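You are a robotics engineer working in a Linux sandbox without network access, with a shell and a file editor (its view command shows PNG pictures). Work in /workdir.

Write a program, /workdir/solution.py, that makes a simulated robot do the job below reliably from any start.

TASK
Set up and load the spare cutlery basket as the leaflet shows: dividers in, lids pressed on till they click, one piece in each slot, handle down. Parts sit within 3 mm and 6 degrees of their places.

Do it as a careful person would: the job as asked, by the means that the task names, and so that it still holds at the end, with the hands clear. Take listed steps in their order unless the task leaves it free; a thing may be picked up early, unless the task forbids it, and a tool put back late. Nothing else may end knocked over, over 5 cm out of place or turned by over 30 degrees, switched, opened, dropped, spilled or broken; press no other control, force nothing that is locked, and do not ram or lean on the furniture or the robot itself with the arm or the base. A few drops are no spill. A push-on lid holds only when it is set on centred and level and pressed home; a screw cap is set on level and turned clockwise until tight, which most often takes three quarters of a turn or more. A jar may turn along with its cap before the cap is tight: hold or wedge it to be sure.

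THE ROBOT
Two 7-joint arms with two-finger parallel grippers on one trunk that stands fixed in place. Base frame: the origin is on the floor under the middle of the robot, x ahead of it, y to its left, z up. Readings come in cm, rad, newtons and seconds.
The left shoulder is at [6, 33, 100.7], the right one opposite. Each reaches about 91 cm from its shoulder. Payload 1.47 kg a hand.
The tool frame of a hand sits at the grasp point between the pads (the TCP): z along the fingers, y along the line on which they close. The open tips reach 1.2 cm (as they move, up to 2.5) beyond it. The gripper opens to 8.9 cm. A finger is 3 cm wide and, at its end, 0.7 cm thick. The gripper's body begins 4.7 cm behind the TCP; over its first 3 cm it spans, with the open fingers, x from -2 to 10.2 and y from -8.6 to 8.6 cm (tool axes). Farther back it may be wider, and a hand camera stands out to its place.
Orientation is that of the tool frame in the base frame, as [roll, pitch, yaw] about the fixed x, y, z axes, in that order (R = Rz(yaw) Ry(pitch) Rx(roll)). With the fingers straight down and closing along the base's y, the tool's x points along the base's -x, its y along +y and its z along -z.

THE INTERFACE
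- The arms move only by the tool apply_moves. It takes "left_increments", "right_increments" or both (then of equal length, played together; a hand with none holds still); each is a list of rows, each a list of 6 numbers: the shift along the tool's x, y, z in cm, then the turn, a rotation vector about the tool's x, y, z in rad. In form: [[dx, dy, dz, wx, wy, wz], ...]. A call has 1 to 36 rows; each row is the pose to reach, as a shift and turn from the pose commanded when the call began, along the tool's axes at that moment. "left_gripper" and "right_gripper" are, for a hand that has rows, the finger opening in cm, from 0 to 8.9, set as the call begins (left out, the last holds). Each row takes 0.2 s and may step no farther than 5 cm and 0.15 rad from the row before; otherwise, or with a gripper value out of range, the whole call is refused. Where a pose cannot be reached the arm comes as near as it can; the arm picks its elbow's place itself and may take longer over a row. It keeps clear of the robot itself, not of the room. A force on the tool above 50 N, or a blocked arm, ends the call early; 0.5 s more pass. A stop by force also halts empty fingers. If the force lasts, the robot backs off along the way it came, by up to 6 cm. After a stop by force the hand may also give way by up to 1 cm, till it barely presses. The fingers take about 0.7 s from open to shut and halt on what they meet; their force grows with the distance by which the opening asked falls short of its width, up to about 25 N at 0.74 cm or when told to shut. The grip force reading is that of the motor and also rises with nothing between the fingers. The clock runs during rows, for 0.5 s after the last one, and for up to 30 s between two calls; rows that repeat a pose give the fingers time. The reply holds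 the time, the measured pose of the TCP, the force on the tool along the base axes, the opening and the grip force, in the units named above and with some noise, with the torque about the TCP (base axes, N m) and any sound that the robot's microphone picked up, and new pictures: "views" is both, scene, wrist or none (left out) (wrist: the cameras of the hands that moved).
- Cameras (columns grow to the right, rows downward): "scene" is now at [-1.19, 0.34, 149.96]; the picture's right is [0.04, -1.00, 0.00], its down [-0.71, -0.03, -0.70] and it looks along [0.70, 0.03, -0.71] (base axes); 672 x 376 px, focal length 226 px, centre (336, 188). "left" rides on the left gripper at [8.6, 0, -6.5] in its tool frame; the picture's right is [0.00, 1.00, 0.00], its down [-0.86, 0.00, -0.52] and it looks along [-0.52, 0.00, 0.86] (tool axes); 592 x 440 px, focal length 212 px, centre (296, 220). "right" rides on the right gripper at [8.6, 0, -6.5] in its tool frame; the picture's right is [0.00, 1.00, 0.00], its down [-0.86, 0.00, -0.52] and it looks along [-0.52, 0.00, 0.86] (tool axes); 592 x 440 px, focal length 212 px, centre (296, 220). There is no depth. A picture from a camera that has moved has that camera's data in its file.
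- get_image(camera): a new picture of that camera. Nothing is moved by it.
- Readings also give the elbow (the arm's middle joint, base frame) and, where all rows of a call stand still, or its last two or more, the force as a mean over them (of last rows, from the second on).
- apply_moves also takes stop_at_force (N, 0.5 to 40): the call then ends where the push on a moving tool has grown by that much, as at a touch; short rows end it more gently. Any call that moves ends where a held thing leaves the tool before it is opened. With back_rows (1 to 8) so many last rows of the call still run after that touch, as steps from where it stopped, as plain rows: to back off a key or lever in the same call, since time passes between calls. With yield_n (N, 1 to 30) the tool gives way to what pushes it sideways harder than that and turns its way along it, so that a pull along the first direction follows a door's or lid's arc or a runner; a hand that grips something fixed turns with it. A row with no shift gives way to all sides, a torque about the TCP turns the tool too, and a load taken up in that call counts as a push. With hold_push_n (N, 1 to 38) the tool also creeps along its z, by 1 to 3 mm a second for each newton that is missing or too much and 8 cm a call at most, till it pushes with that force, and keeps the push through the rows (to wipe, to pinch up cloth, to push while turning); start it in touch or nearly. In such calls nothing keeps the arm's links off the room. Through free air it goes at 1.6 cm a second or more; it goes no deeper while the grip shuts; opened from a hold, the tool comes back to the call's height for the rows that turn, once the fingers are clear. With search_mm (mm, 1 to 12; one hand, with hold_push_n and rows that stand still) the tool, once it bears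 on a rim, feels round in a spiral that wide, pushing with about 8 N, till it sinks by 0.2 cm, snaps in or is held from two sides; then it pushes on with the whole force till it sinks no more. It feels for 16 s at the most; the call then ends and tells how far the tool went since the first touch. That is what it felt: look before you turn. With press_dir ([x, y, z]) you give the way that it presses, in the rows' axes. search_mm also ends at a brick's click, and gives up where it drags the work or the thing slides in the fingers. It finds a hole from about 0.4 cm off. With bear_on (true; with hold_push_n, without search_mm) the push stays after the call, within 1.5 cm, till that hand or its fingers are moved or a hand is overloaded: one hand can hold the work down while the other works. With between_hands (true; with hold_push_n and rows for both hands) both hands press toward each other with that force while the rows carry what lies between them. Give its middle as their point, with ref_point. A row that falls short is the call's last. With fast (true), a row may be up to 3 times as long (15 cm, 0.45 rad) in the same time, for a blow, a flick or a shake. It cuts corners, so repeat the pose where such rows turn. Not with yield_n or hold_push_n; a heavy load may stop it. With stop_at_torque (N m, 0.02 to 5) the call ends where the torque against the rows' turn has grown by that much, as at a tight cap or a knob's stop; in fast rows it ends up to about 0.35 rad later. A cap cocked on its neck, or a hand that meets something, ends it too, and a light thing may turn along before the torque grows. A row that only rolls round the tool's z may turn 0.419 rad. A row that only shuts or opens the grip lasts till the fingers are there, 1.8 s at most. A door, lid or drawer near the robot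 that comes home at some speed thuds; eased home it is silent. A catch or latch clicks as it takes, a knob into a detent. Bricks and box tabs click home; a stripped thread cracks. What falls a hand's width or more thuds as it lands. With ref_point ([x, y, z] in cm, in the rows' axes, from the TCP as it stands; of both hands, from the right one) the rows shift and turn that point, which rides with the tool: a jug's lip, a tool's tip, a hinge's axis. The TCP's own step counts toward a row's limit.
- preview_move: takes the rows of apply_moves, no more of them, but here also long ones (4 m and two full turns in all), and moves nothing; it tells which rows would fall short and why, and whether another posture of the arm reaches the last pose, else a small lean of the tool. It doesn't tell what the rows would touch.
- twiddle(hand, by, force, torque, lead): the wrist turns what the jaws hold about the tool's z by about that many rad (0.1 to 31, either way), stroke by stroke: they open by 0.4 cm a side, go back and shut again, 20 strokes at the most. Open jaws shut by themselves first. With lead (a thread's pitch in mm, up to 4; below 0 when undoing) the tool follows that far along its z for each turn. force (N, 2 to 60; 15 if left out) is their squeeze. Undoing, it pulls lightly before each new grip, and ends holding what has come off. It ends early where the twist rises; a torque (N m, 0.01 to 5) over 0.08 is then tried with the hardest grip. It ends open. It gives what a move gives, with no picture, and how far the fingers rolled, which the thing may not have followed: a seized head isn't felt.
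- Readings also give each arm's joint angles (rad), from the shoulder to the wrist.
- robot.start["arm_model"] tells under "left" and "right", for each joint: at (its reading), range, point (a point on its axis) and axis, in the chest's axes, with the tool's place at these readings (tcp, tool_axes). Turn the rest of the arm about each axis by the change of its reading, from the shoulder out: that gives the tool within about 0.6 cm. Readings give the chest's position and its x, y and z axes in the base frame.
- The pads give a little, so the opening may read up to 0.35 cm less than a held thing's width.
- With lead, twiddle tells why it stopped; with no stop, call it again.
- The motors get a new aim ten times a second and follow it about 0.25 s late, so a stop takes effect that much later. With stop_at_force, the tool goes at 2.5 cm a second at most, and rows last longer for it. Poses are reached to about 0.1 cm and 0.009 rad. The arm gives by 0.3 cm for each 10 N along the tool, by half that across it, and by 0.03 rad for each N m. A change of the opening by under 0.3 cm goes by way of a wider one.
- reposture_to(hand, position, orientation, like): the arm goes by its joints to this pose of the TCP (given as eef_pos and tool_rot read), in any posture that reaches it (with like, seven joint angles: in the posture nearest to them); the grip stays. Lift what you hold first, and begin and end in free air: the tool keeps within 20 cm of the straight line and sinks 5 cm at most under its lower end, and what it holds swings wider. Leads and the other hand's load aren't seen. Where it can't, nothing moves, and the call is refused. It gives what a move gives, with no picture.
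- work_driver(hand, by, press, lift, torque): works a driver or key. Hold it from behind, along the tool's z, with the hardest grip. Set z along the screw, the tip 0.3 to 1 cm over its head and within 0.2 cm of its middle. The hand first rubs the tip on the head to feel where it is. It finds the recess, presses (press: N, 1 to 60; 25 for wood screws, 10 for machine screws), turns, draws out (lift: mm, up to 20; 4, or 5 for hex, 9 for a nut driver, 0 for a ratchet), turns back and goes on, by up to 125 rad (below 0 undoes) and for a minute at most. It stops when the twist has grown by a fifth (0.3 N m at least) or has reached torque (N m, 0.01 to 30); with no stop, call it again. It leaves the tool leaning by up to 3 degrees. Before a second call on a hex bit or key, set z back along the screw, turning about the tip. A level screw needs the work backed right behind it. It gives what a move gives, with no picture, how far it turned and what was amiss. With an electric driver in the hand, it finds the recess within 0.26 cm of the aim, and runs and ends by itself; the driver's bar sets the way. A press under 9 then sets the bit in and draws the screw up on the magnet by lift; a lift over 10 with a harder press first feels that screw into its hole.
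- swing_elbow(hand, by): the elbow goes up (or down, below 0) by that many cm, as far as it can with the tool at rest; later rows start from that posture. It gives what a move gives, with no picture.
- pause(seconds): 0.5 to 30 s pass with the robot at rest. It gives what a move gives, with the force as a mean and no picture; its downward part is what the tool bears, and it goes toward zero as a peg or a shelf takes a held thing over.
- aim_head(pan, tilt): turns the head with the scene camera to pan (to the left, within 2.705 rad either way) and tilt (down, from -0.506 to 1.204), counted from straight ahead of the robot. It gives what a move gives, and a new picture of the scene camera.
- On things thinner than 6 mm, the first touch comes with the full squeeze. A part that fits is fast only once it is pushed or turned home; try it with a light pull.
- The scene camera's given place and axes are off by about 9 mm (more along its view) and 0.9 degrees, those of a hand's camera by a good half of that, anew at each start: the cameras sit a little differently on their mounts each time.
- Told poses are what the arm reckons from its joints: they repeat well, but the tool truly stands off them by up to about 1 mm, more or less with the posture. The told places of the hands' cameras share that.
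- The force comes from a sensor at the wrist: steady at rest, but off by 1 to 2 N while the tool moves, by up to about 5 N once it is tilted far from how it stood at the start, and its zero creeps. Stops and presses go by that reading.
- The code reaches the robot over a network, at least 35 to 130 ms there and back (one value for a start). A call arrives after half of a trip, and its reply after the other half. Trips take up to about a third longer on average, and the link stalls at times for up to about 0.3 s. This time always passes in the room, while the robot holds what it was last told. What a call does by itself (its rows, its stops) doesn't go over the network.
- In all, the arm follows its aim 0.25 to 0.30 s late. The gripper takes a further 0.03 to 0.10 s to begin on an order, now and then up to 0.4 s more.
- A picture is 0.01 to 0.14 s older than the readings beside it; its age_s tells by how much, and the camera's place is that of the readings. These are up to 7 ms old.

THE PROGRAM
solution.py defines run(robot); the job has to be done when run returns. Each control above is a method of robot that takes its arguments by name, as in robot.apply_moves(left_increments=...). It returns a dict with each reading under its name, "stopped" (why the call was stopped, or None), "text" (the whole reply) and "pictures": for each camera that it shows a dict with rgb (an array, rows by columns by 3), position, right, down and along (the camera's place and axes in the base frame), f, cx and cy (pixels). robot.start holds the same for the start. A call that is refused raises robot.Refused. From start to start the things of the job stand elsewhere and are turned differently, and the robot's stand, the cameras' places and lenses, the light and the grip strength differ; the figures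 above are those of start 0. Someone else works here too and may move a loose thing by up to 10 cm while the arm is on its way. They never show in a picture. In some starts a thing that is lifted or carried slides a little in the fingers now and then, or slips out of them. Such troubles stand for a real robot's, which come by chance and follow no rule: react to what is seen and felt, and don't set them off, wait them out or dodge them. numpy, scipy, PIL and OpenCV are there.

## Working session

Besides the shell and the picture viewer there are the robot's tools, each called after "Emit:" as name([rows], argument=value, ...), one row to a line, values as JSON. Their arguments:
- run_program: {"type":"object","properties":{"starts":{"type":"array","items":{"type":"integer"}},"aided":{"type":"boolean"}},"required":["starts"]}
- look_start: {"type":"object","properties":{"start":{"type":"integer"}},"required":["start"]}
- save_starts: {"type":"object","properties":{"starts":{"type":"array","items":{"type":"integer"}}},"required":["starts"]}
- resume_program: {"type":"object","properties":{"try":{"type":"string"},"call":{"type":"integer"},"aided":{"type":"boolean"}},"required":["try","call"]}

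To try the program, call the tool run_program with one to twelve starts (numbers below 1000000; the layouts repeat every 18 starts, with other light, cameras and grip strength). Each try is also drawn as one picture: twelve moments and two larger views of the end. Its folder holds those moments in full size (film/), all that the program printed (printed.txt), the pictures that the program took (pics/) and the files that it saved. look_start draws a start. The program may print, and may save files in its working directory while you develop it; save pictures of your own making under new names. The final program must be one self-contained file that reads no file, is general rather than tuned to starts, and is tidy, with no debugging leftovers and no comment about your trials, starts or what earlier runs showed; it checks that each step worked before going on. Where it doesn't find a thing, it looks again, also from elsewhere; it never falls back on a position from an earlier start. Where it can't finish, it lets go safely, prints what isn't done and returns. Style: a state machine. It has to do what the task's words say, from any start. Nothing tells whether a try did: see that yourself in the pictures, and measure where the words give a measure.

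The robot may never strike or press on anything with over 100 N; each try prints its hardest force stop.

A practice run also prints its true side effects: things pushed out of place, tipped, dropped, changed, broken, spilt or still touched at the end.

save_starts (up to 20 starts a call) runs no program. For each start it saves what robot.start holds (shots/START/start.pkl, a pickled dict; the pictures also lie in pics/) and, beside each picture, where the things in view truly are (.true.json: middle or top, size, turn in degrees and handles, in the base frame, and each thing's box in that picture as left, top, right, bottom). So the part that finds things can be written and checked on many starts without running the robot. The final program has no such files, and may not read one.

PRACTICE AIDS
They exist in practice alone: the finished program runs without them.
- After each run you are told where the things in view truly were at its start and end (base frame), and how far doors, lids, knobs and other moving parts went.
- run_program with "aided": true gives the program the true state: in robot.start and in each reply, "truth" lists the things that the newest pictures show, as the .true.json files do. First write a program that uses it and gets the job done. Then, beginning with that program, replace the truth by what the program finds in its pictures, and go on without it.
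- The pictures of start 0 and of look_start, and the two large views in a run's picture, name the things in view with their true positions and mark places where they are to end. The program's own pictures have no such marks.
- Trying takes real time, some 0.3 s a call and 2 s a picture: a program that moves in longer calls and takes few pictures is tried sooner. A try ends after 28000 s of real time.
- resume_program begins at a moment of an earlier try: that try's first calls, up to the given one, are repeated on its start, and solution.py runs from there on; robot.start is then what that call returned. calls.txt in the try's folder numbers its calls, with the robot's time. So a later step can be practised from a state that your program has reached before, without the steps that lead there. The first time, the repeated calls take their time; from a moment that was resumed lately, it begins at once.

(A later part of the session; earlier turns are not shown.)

Emit:
run_program(starts=[96,97,98,99,100,101,102,103,104,105,106,107])

```text
start 96: the program ran to its end; ended at 1611 s after 819 calls; force stops 0; side effects: none; picture: runs/024_start96/film.png
truly, at the start (base frame, cm): basket divider middle [43.0, -0.3, 78.4], turned -90.0 degrees; basket divider middle [43.0, -5.5, 78.4], turned -90.0 degrees; basket divider middle [43.0, -10.7, 78.4], turned -90.0 degrees; dinner fork middle [58.3, 36.0, 76.2], turned -90.0 degrees; dinner fork middle [58.3, 31.6, 76.2], turned -90.0 degrees; dinner fork middle [58.3, 27.2, 76.2], turned -90.0 degrees; soup spoon middle [58.0, 22.4, 76.1], turned -90.0 degrees; soup spoon middle [58.0, 17.3, 76.1], turned -90.0 degrees; soup spoon middle [58.0, 12.2, 76.1], turned -90.0 degrees; cake fork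 middle [56.1, -23.8, 76.2], turned -90.0 degrees; cake fork middle [56.1, -28.2, 76.2], turned -90.0 degrees; cake fork middle [56.1, -32.6, 76.2], turned -90.0 degrees; coffee spoon middle [55.9, -37.1, 76.2], turned -90.0 degrees; coffee spoon middle [55.9, -41.5, 76.2], turned -90.0 degrees; coffee spoon middle [55.9, -45.9, 76.2], turned -90.0 degrees; slotted lid middle [42.8, 36.3, 75.9], turned 12.0 degrees
truly, at the end (base frame, cm): basket divider middle [59.4, -1.4, 78.8], turned -90.0 degrees; basket divider middle [59.5, -7.4, 78.8], turned -89.0 degrees; basket divider middle [59.6, -13.4, 78.8], turned -90.0 degrees; dinner fork middle [62.6, 1.7, 85.0], turned -92.0 degrees; dinner fork middle [59.3, 1.7, 85.0], turned -90.0 degrees; dinner fork middle [56.1, 1.6, 85.0], turned -90.0 degrees; soup spoon middle [62.9, -4.3, 84.7], turned -89.0 degrees; soup spoon middle [59.6, -4.4, 84.7], turned -90.0 degrees; soup spoon middle [56.3, -4.4, 84.7], turned -90.0 degrees; cake fork middle [62.8, -10.3, 82.8], turned -90.0 degrees; cake fork middle [59.5, -10.3, 82.8], turned -90.0 degrees; cake fork middle [56.1, -10.5, 82.8], turned 86.0 degrees; coffee spoon middle [62.9, -16.4, 82.6], turned -86.0 degrees; coffee spoon middle [59.6, -16.5, 82.6], turned -90.0 degrees; coffee spoon middle [56.3, -16.3, 82.6], turned -90.0 degrees; slotted lid middle [59.3, 1.6, 83.7], turned -90.0 degrees
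80 pick divider 3: the part slipped out of the fingers
247 hand_over dinner fork 2: the part slipped out of the fingers
547 insert_piece cake fork 3: the handle does not go into its slot
720 insert_piece coffee spoon 3: reposture_to was refused: it found no way there; nothing moved
723 recover coffee spoon 3: reposture_to was refused: it found no way there; nothing moved
755 insert_piece coffee spoon 3: the part slipped out of the fingers
818 finish The basket is set up and loaded.

start 97: the program ran to its end; ended at 1132 s after 580 calls; force stops 0; side effects: none; picture: runs/024_start97/film.png
truly, at the start (base frame, cm): basket divider middle [53.0, -0.3, 78.4], turned -90.0 degrees; basket divider middle [53.0, -5.5, 78.4], turned -90.0 degrees; basket divider middle [53.0, -10.7, 78.4], turned -90.0 degrees; dinner fork middle [68.3, 36.0, 76.2], turned -90.0 degrees; dinner fork middle [68.3, 31.6, 76.2], turned -90.0 degrees; dinner fork middle [68.3, 27.2, 76.2], turned -90.0 degrees; soup spoon middle [68.0, 22.4, 76.1], turned -90.0 degrees; soup spoon middle [68.0, 17.3, 76.1], turned -90.0 degrees; soup spoon middle [68.0, 12.2, 76.1], turned -90.0 degrees; cake fork middle [66.1, -23.8, 76.2], turned -90.0 degrees; cake fork middle [66.1, -28.2, 76.2], turned -90.0 degrees; cake fork middle [66.1, -32.6, 76.2], turned -90.0 degrees; coffee spoon middle [65.9, -37.1, 76.2], turned -90.0 degrees; coffee spoon middle [65.9, -41.5, 76.2], turned -90.0 degrees; coffee spoon middle [65.9, -45.9, 76.2], turned -90.0 degrees; slotted lid middle [62.9, 48.4, 75.1], turned -127.0 degrees
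truly, at the end (base frame, cm): basket divider middle [69.4, -1.3, 78.8], turned -90.0 degrees; basket divider middle [69.4, -7.3, 78.8], turned -90.0 degrees; basket divider middle [69.5, -13.4, 78.8], turned -89.0 degrees; dinner fork middle [72.6, 1.7, 85.0], turned -90.0 degrees; dinner fork middle [69.4, 1.7, 85.0], turned -90.0 degrees; dinner fork middle [66.0, 1.7, 85.0], turned -90.0 degrees; soup spoon middle [72.8, -4.3, 84.7], turned -90.0 degrees; soup spoon middle [69.5, -4.4, 84.7], turned -90.0 degrees; soup spoon middle [66.2, -4.3, 84.7], turned -90.0 degrees; cake fork middle [72.8, -10.4, 82.8], turned -90.0 degrees; cake fork middle [69.4, -10.4, 82.8], turned -90.0 degrees; cake fork middle [66.1, -10.2, 82.8], turned -90.0 degrees; coffee spoon middle [72.7, -16.3, 82.6], turned -90.0 degrees; coffee spoon middle [69.5, -16.4, 82.6], turned -90.0 degrees; coffee spoon middle [66.1, -16.3, 82.6], turned -90.0 degrees; slotted lid middle [69.4, 1.7, 83.8], turned -90.0 degrees
577 finish The basket is set up and loaded.

start 98: the program ran to its end; ended at 1256 s after 646 calls; force stops 0; side effects: none; picture: runs/024_start98/film.png
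truly, at the start (base frame, cm): basket divider middle [48.0, -10.3, 78.4], turned -90.0 degrees; basket divider middle [48.0, -15.5, 78.4], turned -90.0 degrees; basket divider middle [48.0, -20.7, 78.4], turned -90.0 degrees; dinner fork middle [63.3, 26.0, 76.2], turned -90.0 degrees; dinner fork middle [63.3, 21.6, 76.2], turned -90.0 degrees; dinner fork middle [63.3, 17.2, 76.2], turned -90.0 degrees; soup spoon middle [63.0, 12.4, 76.1], turned -90.0 degrees; soup spoon middle [63.0, 7.3, 76.1], turned -90.0 degrees; soup spoon middle [63.0, 2.2, 76.1], turned -90.0 degrees; cake fork middle [61.1, -33.8, 76.2], turned -90.0 degrees; cake fork middle [61.1, -38.2, 76.2], turned -90.0 degrees; cake fork middle [61.1, -42.6, 76.2], turned -90.0 degrees; coffee spoon middle [60.9, -47.1, 76.2], turned -90.0 degrees; coffee spoon middle [60.9, -51.5, 76.2], turned -90.0 degrees; coffee spoon middle [60.9, -55.9, 76.2], turned -90.0 degrees; slotted lid middle [48.3, 28.3, 75.9], turned 174.0 degrees
truly, at the end (base frame, cm): basket divider middle [64.5, -17.4, 78.8], turned -90.0 degrees; basket divider middle [64.5, -23.4, 78.8], turned -90.0 degrees; dinner fork middle [67.6, -8.3, 85.0], turned -90.0 degrees; dinner fork middle [64.3, -8.3, 85.0], turned -90.0 degrees; dinner fork middle [61.0, -8.3, 85.0], turned -90.0 degrees; soup spoon middle [67.9, -14.4, 84.7], turned -90.0 degrees; soup spoon middle [64.6, -14.3, 84.7], turned -91.0 degrees; soup spoon middle [61.3, -14.3, 84.7], turned -90.0 degrees; cake fork middle [67.8, -20.4, 82.8], turned -90.0 degrees; cake fork middle [64.4, -20.3, 82.8], turned -90.0 degrees; cake fork middle [61.1, -20.4, 82.8], turned -88.0 degrees; coffee spoon middle [67.8, -26.3, 82.6], turned -90.0 degrees; coffee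 spoon middle [64.5, -26.3, 82.6], turned -90.0 degrees; coffee spoon middle [61.2, -26.3, 82.6], turned -90.0 degrees; slotted lid middle [64.4, -8.4, 83.7], turned 90.0 degrees; slotted lid middle [64.4, -14.4, 83.7], turned -90.0 degrees
645 finish The basket is set up and loaded.

start 99: the program ran to its end; ended at 1286 s after 647 calls; force stops 0; side effects: none; picture: runs/024_start99/film.png
truly, at the start (base frame, cm): basket divider middle [58.0, 4.7, 78.4], turned -90.0 degrees; basket divider middle [58.0, -0.5, 78.4], turned -90.0 degrees; basket divider middle [58.0, -5.7, 78.4], turned -90.0 degrees; dinner fork middle [73.3, 41.0, 76.2], turned -90.0 degrees; dinner fork middle [73.3, 36.6, 76.2], turned -90.0 degrees; dinner fork middle [73.3, 32.2, 76.2], turned -90.0 degrees; soup spoon middle [73.0, 27.4, 76.1], turned -90.0 degrees; soup spoon middle [73.0, 22.3, 76.1], turned -90.0 degrees; soup spoon middle [73.0, 17.2, 76.1], turned -90.0 degrees; cake fork middle [71.1, -18.8, 76.2], turned -90.0 degrees; cake fork middle [71.1, -23.2, 76.2], turned -90.0 degrees; cake fork middle [71.1, -27.6, 76.2], turned -90.0 degrees; coffee spoon middle [70.9, -32.1, 76.2], turned -90.0 degrees; coffee spoon middle [70.9, -36.5, 76.2], turned -90.0 degrees; coffee spoon middle [70.9, -40.9, 76.2], turned -90.0 degrees; slotted lid middle [54.6, 43.3, 75.9], turned 130.0 degrees
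truly, at the end (base frame, cm): basket divider middle [74.4, 3.7, 78.8], turned -90.0 degrees; basket divider middle [74.5, -2.3, 78.8], turned -90.0 degrees; basket divider middle [74.5, -8.3, 78.8], turned -90.0 degrees; dinner fork middle [77.7, 6.7, 85.0], turned -92.0 degrees; dinner fork middle [74.5, 6.7, 85.0], turned -95.0 degrees; dinner fork middle [71.1, 6.8, 85.0], turned -91.0 degrees; soup spoon middle [77.9, 0.7, 84.7], turned -90.0 degrees; soup spoon middle [74.6, 0.7, 84.7], turned -95.0 degrees; soup spoon middle [71.2, 0.8, 84.7], turned -91.0 degrees; cake fork middle [77.7, -5.4, 82.8], turned -90.0 degrees; cake fork middle [74.4, -5.3, 82.8], turned -90.0 degrees; cake fork middle [71.0, -5.2, 82.8], turned -90.0 degrees; coffee spoon middle [77.8, -11.4, 82.6], turned -90.0 degrees; coffee spoon middle [74.4, -11.3, 82.6], turned -90.0 degrees; coffee spoon middle [71.1, -11.2, 82.6], turned -91.0 degrees; slotted lid middle [74.4, 0.7, 83.7], turned 90.0 degrees
106 set_lid lid 1: the part slipped out of the fingers
133 set_lid lid 1: the part slipped out of the fingers
644 finish The basket is set up and loaded.

start 100: the program ran to its end; ended at 1133 s after 599 calls; force stops 0; side effects: none; picture: runs/024_start100/film.png
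truly, at the start (base frame, cm): basket divider middle [48.0, -5.3, 78.4], turned -90.0 degrees; basket divider middle [48.0, -10.5, 78.4], turned -90.0 degrees; basket divider middle [48.0, -15.7, 78.4], turned -90.0 degrees; dinner fork middle [63.3, 31.0, 76.2], turned -90.0 degrees; dinner fork middle [63.3, 26.6, 76.2], turned -90.0 degrees; dinner fork middle [63.3, 22.2, 76.2], turned -90.0 degrees; soup spoon middle [63.0, 17.4, 76.1], turned -90.0 degrees; soup spoon middle [63.0, 12.3, 76.1], turned -90.0 degrees; soup spoon middle [63.0, 7.2, 76.1], turned -90.0 degrees; cake fork middle [61.1, -28.8, 76.2], turned -90.0 degrees; cake fork middle [61.1, -33.2, 76.2], turned -90.0 degrees; cake fork middle [61.1, -37.6, 76.2], turned -90.0 degrees; coffee spoon middle [60.9, -42.1, 76.2], turned -90.0 degrees; coffee spoon middle [60.9, -46.5, 76.2], turned -90.0 degrees; coffee spoon middle [60.9, -50.9, 76.2], turned -90.0 degrees; slotted lid middle [45.5, 25.0, 75.9], turned 3.0 degrees
truly, at the end (base frame, cm): basket divider middle [64.3, -6.1, 78.8], turned -90.0 degrees; basket divider middle [64.3, -12.1, 78.8], turned -90.0 degrees; basket divider middle [64.4, -18.1, 78.8], turned -90.0 degrees; dinner fork middle [67.6, -3.1, 85.0], turned -90.0 degrees; dinner fork middle [64.3, -3.1, 85.0], turned -90.0 degrees; dinner fork middle [61.0, -3.1, 85.0], turned -89.0 degrees; soup spoon middle [67.8, -9.2, 84.7], turned -90.0 degrees; soup spoon middle [64.5, -9.1, 84.7], turned -90.0 degrees; soup spoon middle [61.2, -9.2, 84.7], turned -88.0 degrees; cake fork middle [67.5, -15.2, 82.8], turned -90.0 degrees; cake fork middle [64.2, -15.3, 82.8], turned -90.0 degrees; cake fork middle [60.9, -15.1, 82.8], turned -90.0 degrees; coffee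 spoon middle [67.6, -21.1, 82.6], turned -90.0 degrees; coffee spoon middle [64.3, -21.1, 82.6], turned -91.0 degrees; coffee spoon middle [61.0, -21.1, 82.6], turned -90.0 degrees; slotted lid middle [64.3, -3.2, 83.7], turned -90.0 degrees
596 finish The basket is set up and loaded.

start 101: the program ran to its end; ended at 1314 s after 649 calls; force stops 0; side effects: none; picture: runs/024_start101/film.png
truly, at the start (base frame, cm): basket divider middle [48.0, -5.3, 78.4], turned -90.0 degrees; basket divider middle [48.0, -10.5, 78.4], turned -90.0 degrees; basket divider middle [48.0, -15.7, 78.4], turned -90.0 degrees; dinner fork middle [63.3, 31.0, 76.2], turned -90.0 degrees; dinner fork middle [63.3, 26.6, 76.2], turned -90.0 degrees; dinner fork middle [63.3, 22.2, 76.2], turned -90.0 degrees; soup spoon middle [63.0, 17.4, 76.1], turned -90.0 degrees; soup spoon middle [63.0, 12.3, 76.1], turned -90.0 degrees; soup spoon middle [63.0, 7.2, 76.1], turned -90.0 degrees; cake fork middle [61.1, -28.8, 76.2], turned -90.0 degrees; cake fork middle [61.1, -33.2, 76.2], turned -90.0 degrees; cake fork middle [61.1, -37.6, 76.2], turned -90.0 degrees; coffee spoon middle [60.9, -42.1, 76.2], turned -90.0 degrees; coffee spoon middle [60.9, -46.5, 76.2], turned -90.0 degrees; coffee spoon middle [60.9, -50.9, 76.2], turned -90.0 degrees; slotted lid middle [44.2, 27.2, 75.9], turned 47.0 degrees
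truly, at the end (base frame, cm): basket divider middle [64.4, -6.5, 78.8], turned -90.0 degrees; basket divider middle [64.4, -12.5, 78.8], turned -90.0 degrees; basket divider middle [64.5, -18.5, 78.8], turned 90.0 degrees; dinner fork middle [67.6, -3.4, 85.0], turned -90.0 degrees; dinner fork middle [64.5, -3.4, 85.0], turned -90.0 degrees; dinner fork middle [61.0, -3.4, 85.0], turned -90.0 degrees; soup spoon middle [67.8, -9.4, 84.7], turned -91.0 degrees; soup spoon middle [64.5, -9.4, 84.7], turned -91.0 degrees; soup spoon middle [61.3, -9.4, 84.7], turned -90.0 degrees; cake fork middle [67.7, -15.5, 82.8], turned -89.0 degrees; cake fork middle [64.4, -15.6, 82.8], turned -90.0 degrees; cake fork middle [61.1, -15.4, 82.8], turned -90.0 degrees; coffee spoon middle [67.7, -21.4, 82.6], turned -90.0 degrees; coffee spoon middle [64.5, -21.4, 82.6], turned -91.0 degrees; coffee spoon middle [61.2, -21.4, 82.6], turned -90.0 degrees; slotted lid middle [64.4, -3.5, 83.7], turned -90.0 degrees
81 pick divider 3: the part slipped out of the fingers
186 press_lid lid 3: the left arm was stopped: stopped in row 3 (left hand): the held thing left the tool; the commanded pos
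646 finish The basket is set up and loaded.

start 102: the program ran to its end; ended at 1322 s after 654 calls; force stops 0; side effects: none; picture: runs/024_start102/film.png
truly, at the start (base frame, cm): basket divider middle [48.0, 4.7, 78.4], turned -90.0 degrees; basket divider middle [48.0, -0.5, 78.4], turned -90.0 degrees; basket divider middle [48.0, -5.7, 78.4], turned -90.0 degrees; dinner fork middle [63.3, 41.0, 76.2], turned -90.0 degrees; dinner fork middle [63.3, 36.6, 76.2], turned -90.0 degrees; dinner fork middle [63.3, 32.2, 76.2], turned -90.0 degrees; soup spoon middle [63.0, 27.4, 76.1], turned -90.0 degrees; soup spoon middle [63.0, 22.3, 76.1], turned -90.0 degrees; soup spoon middle [63.0, 17.2, 76.1], turned -90.0 degrees; cake fork middle [61.1, -18.8, 76.2], turned -90.0 degrees; cake fork middle [61.1, -23.2, 76.2], turned -90.0 degrees; cake fork middle [61.1, -27.6, 76.2], turned -90.0 degrees; coffee spoon middle [60.9, -32.1, 76.2], turned -90.0 degrees; coffee spoon middle [60.9, -36.5, 76.2], turned -90.0 degrees; coffee spoon middle [60.9, -40.9, 76.2], turned -90.0 degrees; slotted lid middle [44.0, 44.9, 75.8], turned 46.0 degrees
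truly, at the end (base frame, cm): basket divider middle [64.4, 3.6, 78.8], turned -90.0 degrees; basket divider middle [64.5, -2.4, 78.8], turned -90.0 degrees; basket divider middle [64.5, -8.3, 78.8], turned -90.0 degrees; dinner fork middle [67.8, 6.7, 85.0], turned -90.0 degrees; dinner fork middle [64.4, 6.7, 85.0], turned -90.0 degrees; dinner fork middle [61.0, 6.7, 85.0], turned -90.0 degrees; soup spoon middle [67.9, 0.7, 84.7], turned -90.0 degrees; soup spoon middle [64.6, 0.7, 84.7], turned -90.0 degrees; soup spoon middle [61.3, 0.7, 84.7], turned -90.0 degrees; cake fork middle [67.7, -5.4, 82.8], turned -90.0 degrees; cake fork middle [64.4, -5.3, 82.8], turned -90.0 degrees; cake fork middle [61.1, -5.4, 82.8], turned -90.0 degrees; coffee spoon middle [67.7, -11.3, 82.6], turned -90.0 degrees; coffee spoon middle [64.5, -11.3, 82.6], turned -90.0 degrees; coffee spoon middle [61.2, -11.3, 82.6], turned -90.0 degrees; slotted lid middle [64.4, 6.6, 83.7], turned -90.0 degrees
168 pick lid 4: the fingers did not get hold of the lid
223 set_lid lid 4: the lid does not go over its pegs
652 finish The basket is set up and loaded.

start 103: the program ran to its end; ended at 1116 s after 577 calls; force stops 0; side effects: none; picture: runs/024_start103/film.png
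truly, at the start (base frame, cm): basket divider middle [43.0, 4.7, 78.4], turned -90.0 degrees; basket divider middle [43.0, -0.5, 78.4], turned -90.0 degrees; basket divider middle [43.0, -5.7, 78.4], turned -90.0 degrees; dinner fork middle [58.3, 41.0, 76.2], turned -90.0 degrees; dinner fork middle [58.3, 36.6, 76.2], turned -90.0 degrees; dinner fork middle [58.3, 32.2, 76.2], turned -90.0 degrees; soup spoon middle [58.0, 27.4, 76.1], turned -90.0 degrees; soup spoon middle [58.0, 22.3, 76.1], turned -90.0 degrees; soup spoon middle [58.0, 17.2, 76.1], turned -90.0 degrees; cake fork middle [56.1, -18.8, 76.2], turned -90.0 degrees; cake fork middle [56.1, -23.2, 76.2], turned -90.0 degrees; cake fork middle [56.1, -27.6, 76.2], turned -90.0 degrees; coffee spoon middle [55.9, -32.1, 76.2], turned -90.0 degrees; coffee spoon middle [55.9, -36.5, 76.2], turned -90.0 degrees; coffee spoon middle [55.9, -40.9, 76.2], turned -90.0 degrees; slotted lid middle [40.5, 35.0, 75.9], turned 3.0 degrees
truly, at the end (base frame, cm): basket divider middle [59.4, 3.6, 78.8], turned -90.0 degrees; basket divider middle [59.4, -2.4, 78.8], turned -90.0 degrees; basket divider middle [59.4, -8.4, 78.8], turned -90.0 degrees; dinner fork middle [62.6, 6.6, 85.0], turned -95.0 degrees; dinner fork middle [59.3, 6.7, 85.0], turned -90.0 degrees; dinner fork middle [56.0, 6.6, 85.0], turned -90.0 degrees; soup spoon middle [62.9, 0.6, 84.7], turned -92.0 degrees; soup spoon middle [59.5, 0.6, 84.7], turned -90.0 degrees; soup spoon middle [56.2, 0.7, 84.7], turned -90.0 degrees; cake fork middle [62.6, -5.4, 82.8], turned -92.0 degrees; cake fork middle [59.4, -5.5, 82.8], turned -90.0 degrees; cake fork middle [56.0, -5.4, 82.8], turned -90.0 degrees; coffee spoon middle [62.7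, -11.5, 82.6], turned -89.0 degrees; coffee spoon middle [59.4, -11.5, 82.6], turned -89.0 degrees; coffee spoon middle [56.1, -11.5, 82.6], turned -89.0 degrees; slotted lid middle [59.3, 6.6, 83.7], turned 90.0 degrees
575 finish The basket is set up and loaded.

start 104: the program ran to its end; ended at 1141 s after 574 calls; force stops 0; side effects: none; picture: runs/024_start104/film.png
truly, at the start (base frame, cm): basket divider middle [48.0, 9.7, 78.4], turned -90.0 degrees; basket divider middle [48.0, 4.5, 78.4], turned -90.0 degrees; basket divider middle [48.0, -0.7, 78.4], turned -90.0 degrees; dinner fork middle [63.3, 46.0, 76.2], turned -90.0 degrees; dinner fork middle [63.3, 41.6, 76.2], turned -90.0 degrees; dinner fork middle [63.3, 37.2, 76.2], turned -90.0 degrees; soup spoon middle [63.0, 32.4, 76.1], turned -90.0 degrees; soup spoon middle [63.0, 27.3, 76.1], turned -90.0 degrees; soup spoon middle [63.0, 22.2, 76.1], turned -90.0 degrees; cake fork middle [61.1, -13.8, 76.2], turned -90.0 degrees; cake fork middle [61.1, -18.2, 76.2], turned -90.0 degrees; cake fork middle [61.1, -22.6, 76.2], turned -90.0 degrees; coffee spoon middle [60.9, -27.1, 76.2], turned -90.0 degrees; coffee spoon middle [60.9, -31.5, 76.2], turned -90.0 degrees; coffee spoon middle [60.9, -35.9, 76.2], turned -90.0 degrees; slotted lid middle [43.0, 43.2, 75.9], turned 157.0 degrees
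truly, at the end (base frame, cm): basket divider middle [64.5, 8.5, 78.8], turned -90.0 degrees; basket divider middle [64.4, 2.4, 78.8], turned -90.0 degrees; basket divider middle [64.4, -3.5, 78.8], turned -90.0 degrees; dinner fork middle [67.6, 11.5, 85.0], turned -90.0 degrees; dinner fork middle [64.3, 11.5, 85.0], turned -90.0 degrees; dinner fork middle [61.0, 11.5, 85.0], turned -90.0 degrees; soup spoon middle [67.9, 5.4, 84.7], turned -90.0 degrees; soup spoon middle [64.6, 5.5, 84.7], turned -89.0 degrees; soup spoon middle [61.2, 5.5, 84.7], turned -88.0 degrees; cake fork middle [67.6, -0.6, 82.8], turned -89.0 degrees; cake fork middle [64.3, -0.6, 82.8], turned -90.0 degrees; cake fork middle [61.0, -0.5, 82.8], turned -90.0 degrees; coffee spoon middle [67.7, -6.5, 82.6], turned -90.0 degrees; coffee spoon middle [64.4, -6.5, 82.6], turned -90.0 degrees; coffee spoon middle [61.1, -6.5, 82.6], turned -89.0 degrees; slotted lid middle [64.4, 11.5, 83.7], turned -90.0 degrees
572 finish The basket is set up and loaded.

start 105: the program ran to its end; ended at 1386 s after 695 calls; force stops 0; side effects: none; picture: runs/024_start105/film.png
truly, at the start (base frame, cm): basket divider middle [63.0, -0.3, 78.4], turned -90.0 degrees; basket divider middle [63.0, -5.5, 78.4], turned -90.0 degrees; basket divider middle [63.0, -10.7, 78.4], turned -90.0 degrees; dinner fork middle [78.3, 36.0, 76.2], turned -90.0 degrees; dinner fork middle [78.3, 31.6, 76.2], turned -90.0 degrees; dinner fork middle [78.3, 27.2, 76.2], turned -90.0 degrees; soup spoon middle [78.0, 22.4, 76.1], turned -90.0 degrees; soup spoon middle [78.0, 17.3, 76.1], turned -90.0 degrees; soup spoon middle [78.0, 12.2, 76.1], turned -90.0 degrees; cake fork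 middle [76.1, -23.8, 76.2], turned -90.0 degrees; cake fork middle [76.1, -28.2, 76.2], turned -90.0 degrees; cake fork middle [76.1, -32.6, 76.2], turned -90.0 degrees; coffee spoon middle [75.9, -37.1, 76.2], turned -90.0 degrees; coffee spoon middle [75.9, -41.5, 76.2], turned -90.0 degrees; coffee spoon middle [75.9, -45.9, 76.2], turned -90.0 degrees; slotted lid middle [56.4, 31.9, 75.9], turned 175.0 degrees
truly, at the end (base frame, cm): basket divider middle [79.4, -1.3, 78.8], turned -90.0 degrees; basket divider middle [79.4, -7.3, 78.8], turned -90.0 degrees; basket divider middle [79.4, -13.3, 78.8], turned -90.0 degrees; dinner fork middle [82.7, 1.6, 85.0], turned -90.0 degrees; dinner fork middle [79.3, 1.7, 85.0], turned -90.0 degrees; dinner fork middle [76.1, 1.7, 85.0], turned -90.0 degrees; soup spoon middle [82.9, -4.3, 84.7], turned -90.0 degrees; soup spoon middle [79.6, -4.4, 84.7], turned -90.0 degrees; soup spoon middle [76.3, -4.3, 84.7], turned -90.0 degrees; cake fork middle [82.7, -10.4, 82.8], turned -90.0 degrees; cake fork middle [79.5, -10.4, 82.8], turned -90.0 degrees; cake fork middle [76.2, -10.4, 82.8], turned -90.0 degrees; coffee spoon middle [82.7, -16.3, 82.6], turned -90.0 degrees; coffee spoon middle [79.5, -16.3, 82.6], turned -90.0 degrees; coffee spoon middle [76.2, -16.3, 82.6], turned -90.0 degrees; slotted lid middle [79.4, 1.6, 83.7], turned -90.0 degrees
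151 press_lid lid 2: the right arm was stopped: stopped in row 3 (right hand): the held thing left the tool; the commanded p
473 pick cake fork 2: the fingers met something above the cake fork
694 finish The basket is set up and loaded.

start 106: the program ran to its end; ended at 1192 s after 590 calls; force stops 0; side effects: none; picture: runs/024_start106/film.png
truly, at the start (base frame, cm): basket divider middle [48.0, -0.3, 78.4], turned -90.0 degrees; basket divider middle [48.0, -5.5, 78.4], turned -90.0 degrees; basket divider middle [48.0, -10.7, 78.4], turned -90.0 degrees; dinner fork middle [63.3, 36.0, 76.2], turned -90.0 degrees; dinner fork middle [63.3, 31.6, 76.2], turned -90.0 degrees; dinner fork middle [63.3, 27.2, 76.2], turned -90.0 degrees; soup spoon middle [63.0, 22.4, 76.1], turned -90.0 degrees; soup spoon middle [63.0, 17.3, 76.1], turned -90.0 degrees; soup spoon middle [63.0, 12.2, 76.1], turned -90.0 degrees; cake fork middle [61.1, -23.8, 76.2], turned -90.0 degrees; cake fork middle [61.1, -28.2, 76.2], turned -90.0 degrees; cake fork middle [61.1, -32.6, 76.2], turned -90.0 degrees; coffee spoon middle [60.9, -37.1, 76.2], turned -90.0 degrees; coffee spoon middle [60.9, -41.5, 76.2], turned -90.0 degrees; coffee spoon middle [60.9, -45.9, 76.2], turned -90.0 degrees; slotted lid middle [46.0, 33.1, 75.9], turned 0.0 degrees
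truly, at the end (base frame, cm): basket divider middle [64.5, -1.4, 78.8], turned -90.0 degrees; basket divider middle [64.5, -7.4, 78.8], turned -90.0 degrees; basket divider middle [64.5, -13.4, 78.8], turned -90.0 degrees; dinner fork middle [67.8, 1.7, 85.0], turned -90.0 degrees; dinner fork middle [64.4, 1.7, 85.0], turned -90.0 degrees; dinner fork middle [61.1, 1.7, 85.0], turned -90.0 degrees; soup spoon middle [67.9, -4.4, 84.7], turned -90.0 degrees; soup spoon middle [64.7, -4.3, 84.7], turned -89.0 degrees; soup spoon middle [61.4, -4.3, 84.7], turned -90.0 degrees; cake fork middle [67.8, -10.5, 82.8], turned -90.0 degrees; cake fork middle [64.5, -10.5, 82.8], turned -90.0 degrees; cake fork middle [61.2, -10.4, 82.8], turned -91.0 degrees; coffee spoon middle [67.8, -16.4, 82.6], turned -90.0 degrees; coffee spoon middle [64.5, -16.4, 82.6], turned -89.0 degrees; coffee spoon middle [61.3, -16.3, 82.6], turned -90.0 degrees; slotted lid middle [64.4, 1.6, 83.7], turned -90.0 degrees
115 press_lid lid 1: the right arm was stopped: stopped in row 3 (right hand): the held thing left the tool; the commanded p
587 finish The basket is set up and loaded.

start 107: the program ran to its end; ended at 1306 s after 645 calls; force stops 0; side effects: none; picture: runs/024_start107/film.png
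truly, at the start (base frame, cm): basket divider middle [63.0, 9.7, 78.4], turned -90.0 degrees; basket divider middle [63.0, 4.5, 78.4], turned -90.0 degrees; basket divider middle [63.0, -0.7, 78.4], turned -90.0 degrees; dinner fork middle [78.3, 46.0, 76.2], turned -90.0 degrees; dinner fork middle [78.3, 41.6, 76.2], turned -90.0 degrees; dinner fork middle [78.3, 37.2, 76.2], turned -90.0 degrees; soup spoon middle [78.0, 32.4, 76.1], turned -90.0 degrees; soup spoon middle [78.0, 27.3, 76.1], turned -90.0 degrees; soup spoon middle [78.0, 22.2, 76.1], turned -90.0 degrees; cake fork middle [76.1, -13.8, 76.2], turned -90.0 degrees; cake fork middle [76.1, -18.2, 76.2], turned -90.0 degrees; cake fork middle [76.1, -22.6, 76.2], turned -90.0 degrees; coffee spoon middle [75.9, -27.1, 76.2], turned -90.0 degrees; coffee spoon middle [75.9, -31.5, 76.2], turned -90.0 degrees; coffee spoon middle [75.9, -35.9, 76.2], turned -90.0 degrees; slotted lid middle [59.2, 41.7, 75.9], turned -48.0 degrees
truly, at the end (base frame, cm): basket divider middle [79.5, 8.7, 78.8], turned -90.0 degrees; basket divider middle [79.5, 2.7, 78.8], turned -90.0 degrees; basket divider middle [79.5, -3.3, 78.8], turned -90.0 degrees; dinner fork middle [82.6, 11.7, 85.0], turned -90.0 degrees; dinner fork middle [79.3, 11.7, 85.0], turned -90.0 degrees; dinner fork middle [76.1, 11.7, 85.0], turned -90.0 degrees; soup spoon middle [83.0, 5.7, 84.7], turned -90.0 degrees; soup spoon middle [79.6, 5.6, 84.7], turned -90.0 degrees; soup spoon middle [76.3, 5.7, 84.7], turned -91.0 degrees; cake fork middle [82.7, -0.4, 82.8], turned -90.0 degrees; cake fork middle [79.3, -0.3, 82.8], turned -90.0 degrees; cake fork middle [76.0, -0.3, 82.8], turned -90.0 degrees; coffee spoon middle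 [82.7, -6.4, 82.6], turned -90.0 degrees; coffee spoon middle [79.4, -6.3, 82.6], turned -90.0 degrees; coffee spoon middle [76.1, -6.3, 82.6], turned -90.0 degrees; slotted lid middle [79.4, 11.7, 83.7], turned -90.0 degrees
643 finish The basket is set up and loaded.
```

```bash
cd /workdir; ls; wc -l src/*.py; diff -r src tmp/src_024 && echo same; ls runs | tail -15
```

```text
dev
pics
runs
shots
solution.py
src
src_015
start0
tmp
   139 src/a_head.py
   346 src/b_model.py
   533 src/c_vision.py
   309 src/d_arm.py
   265 src/e_bench.py
   514 src/f_job.py
  2106 total
same
023_start93
023_start94
023_start95
024_start100
024_start101
024_start102
024_start103
024_start104
024_start105
024_start106
024_start107
024_start96
024_start97
024_start98
024_start99
```

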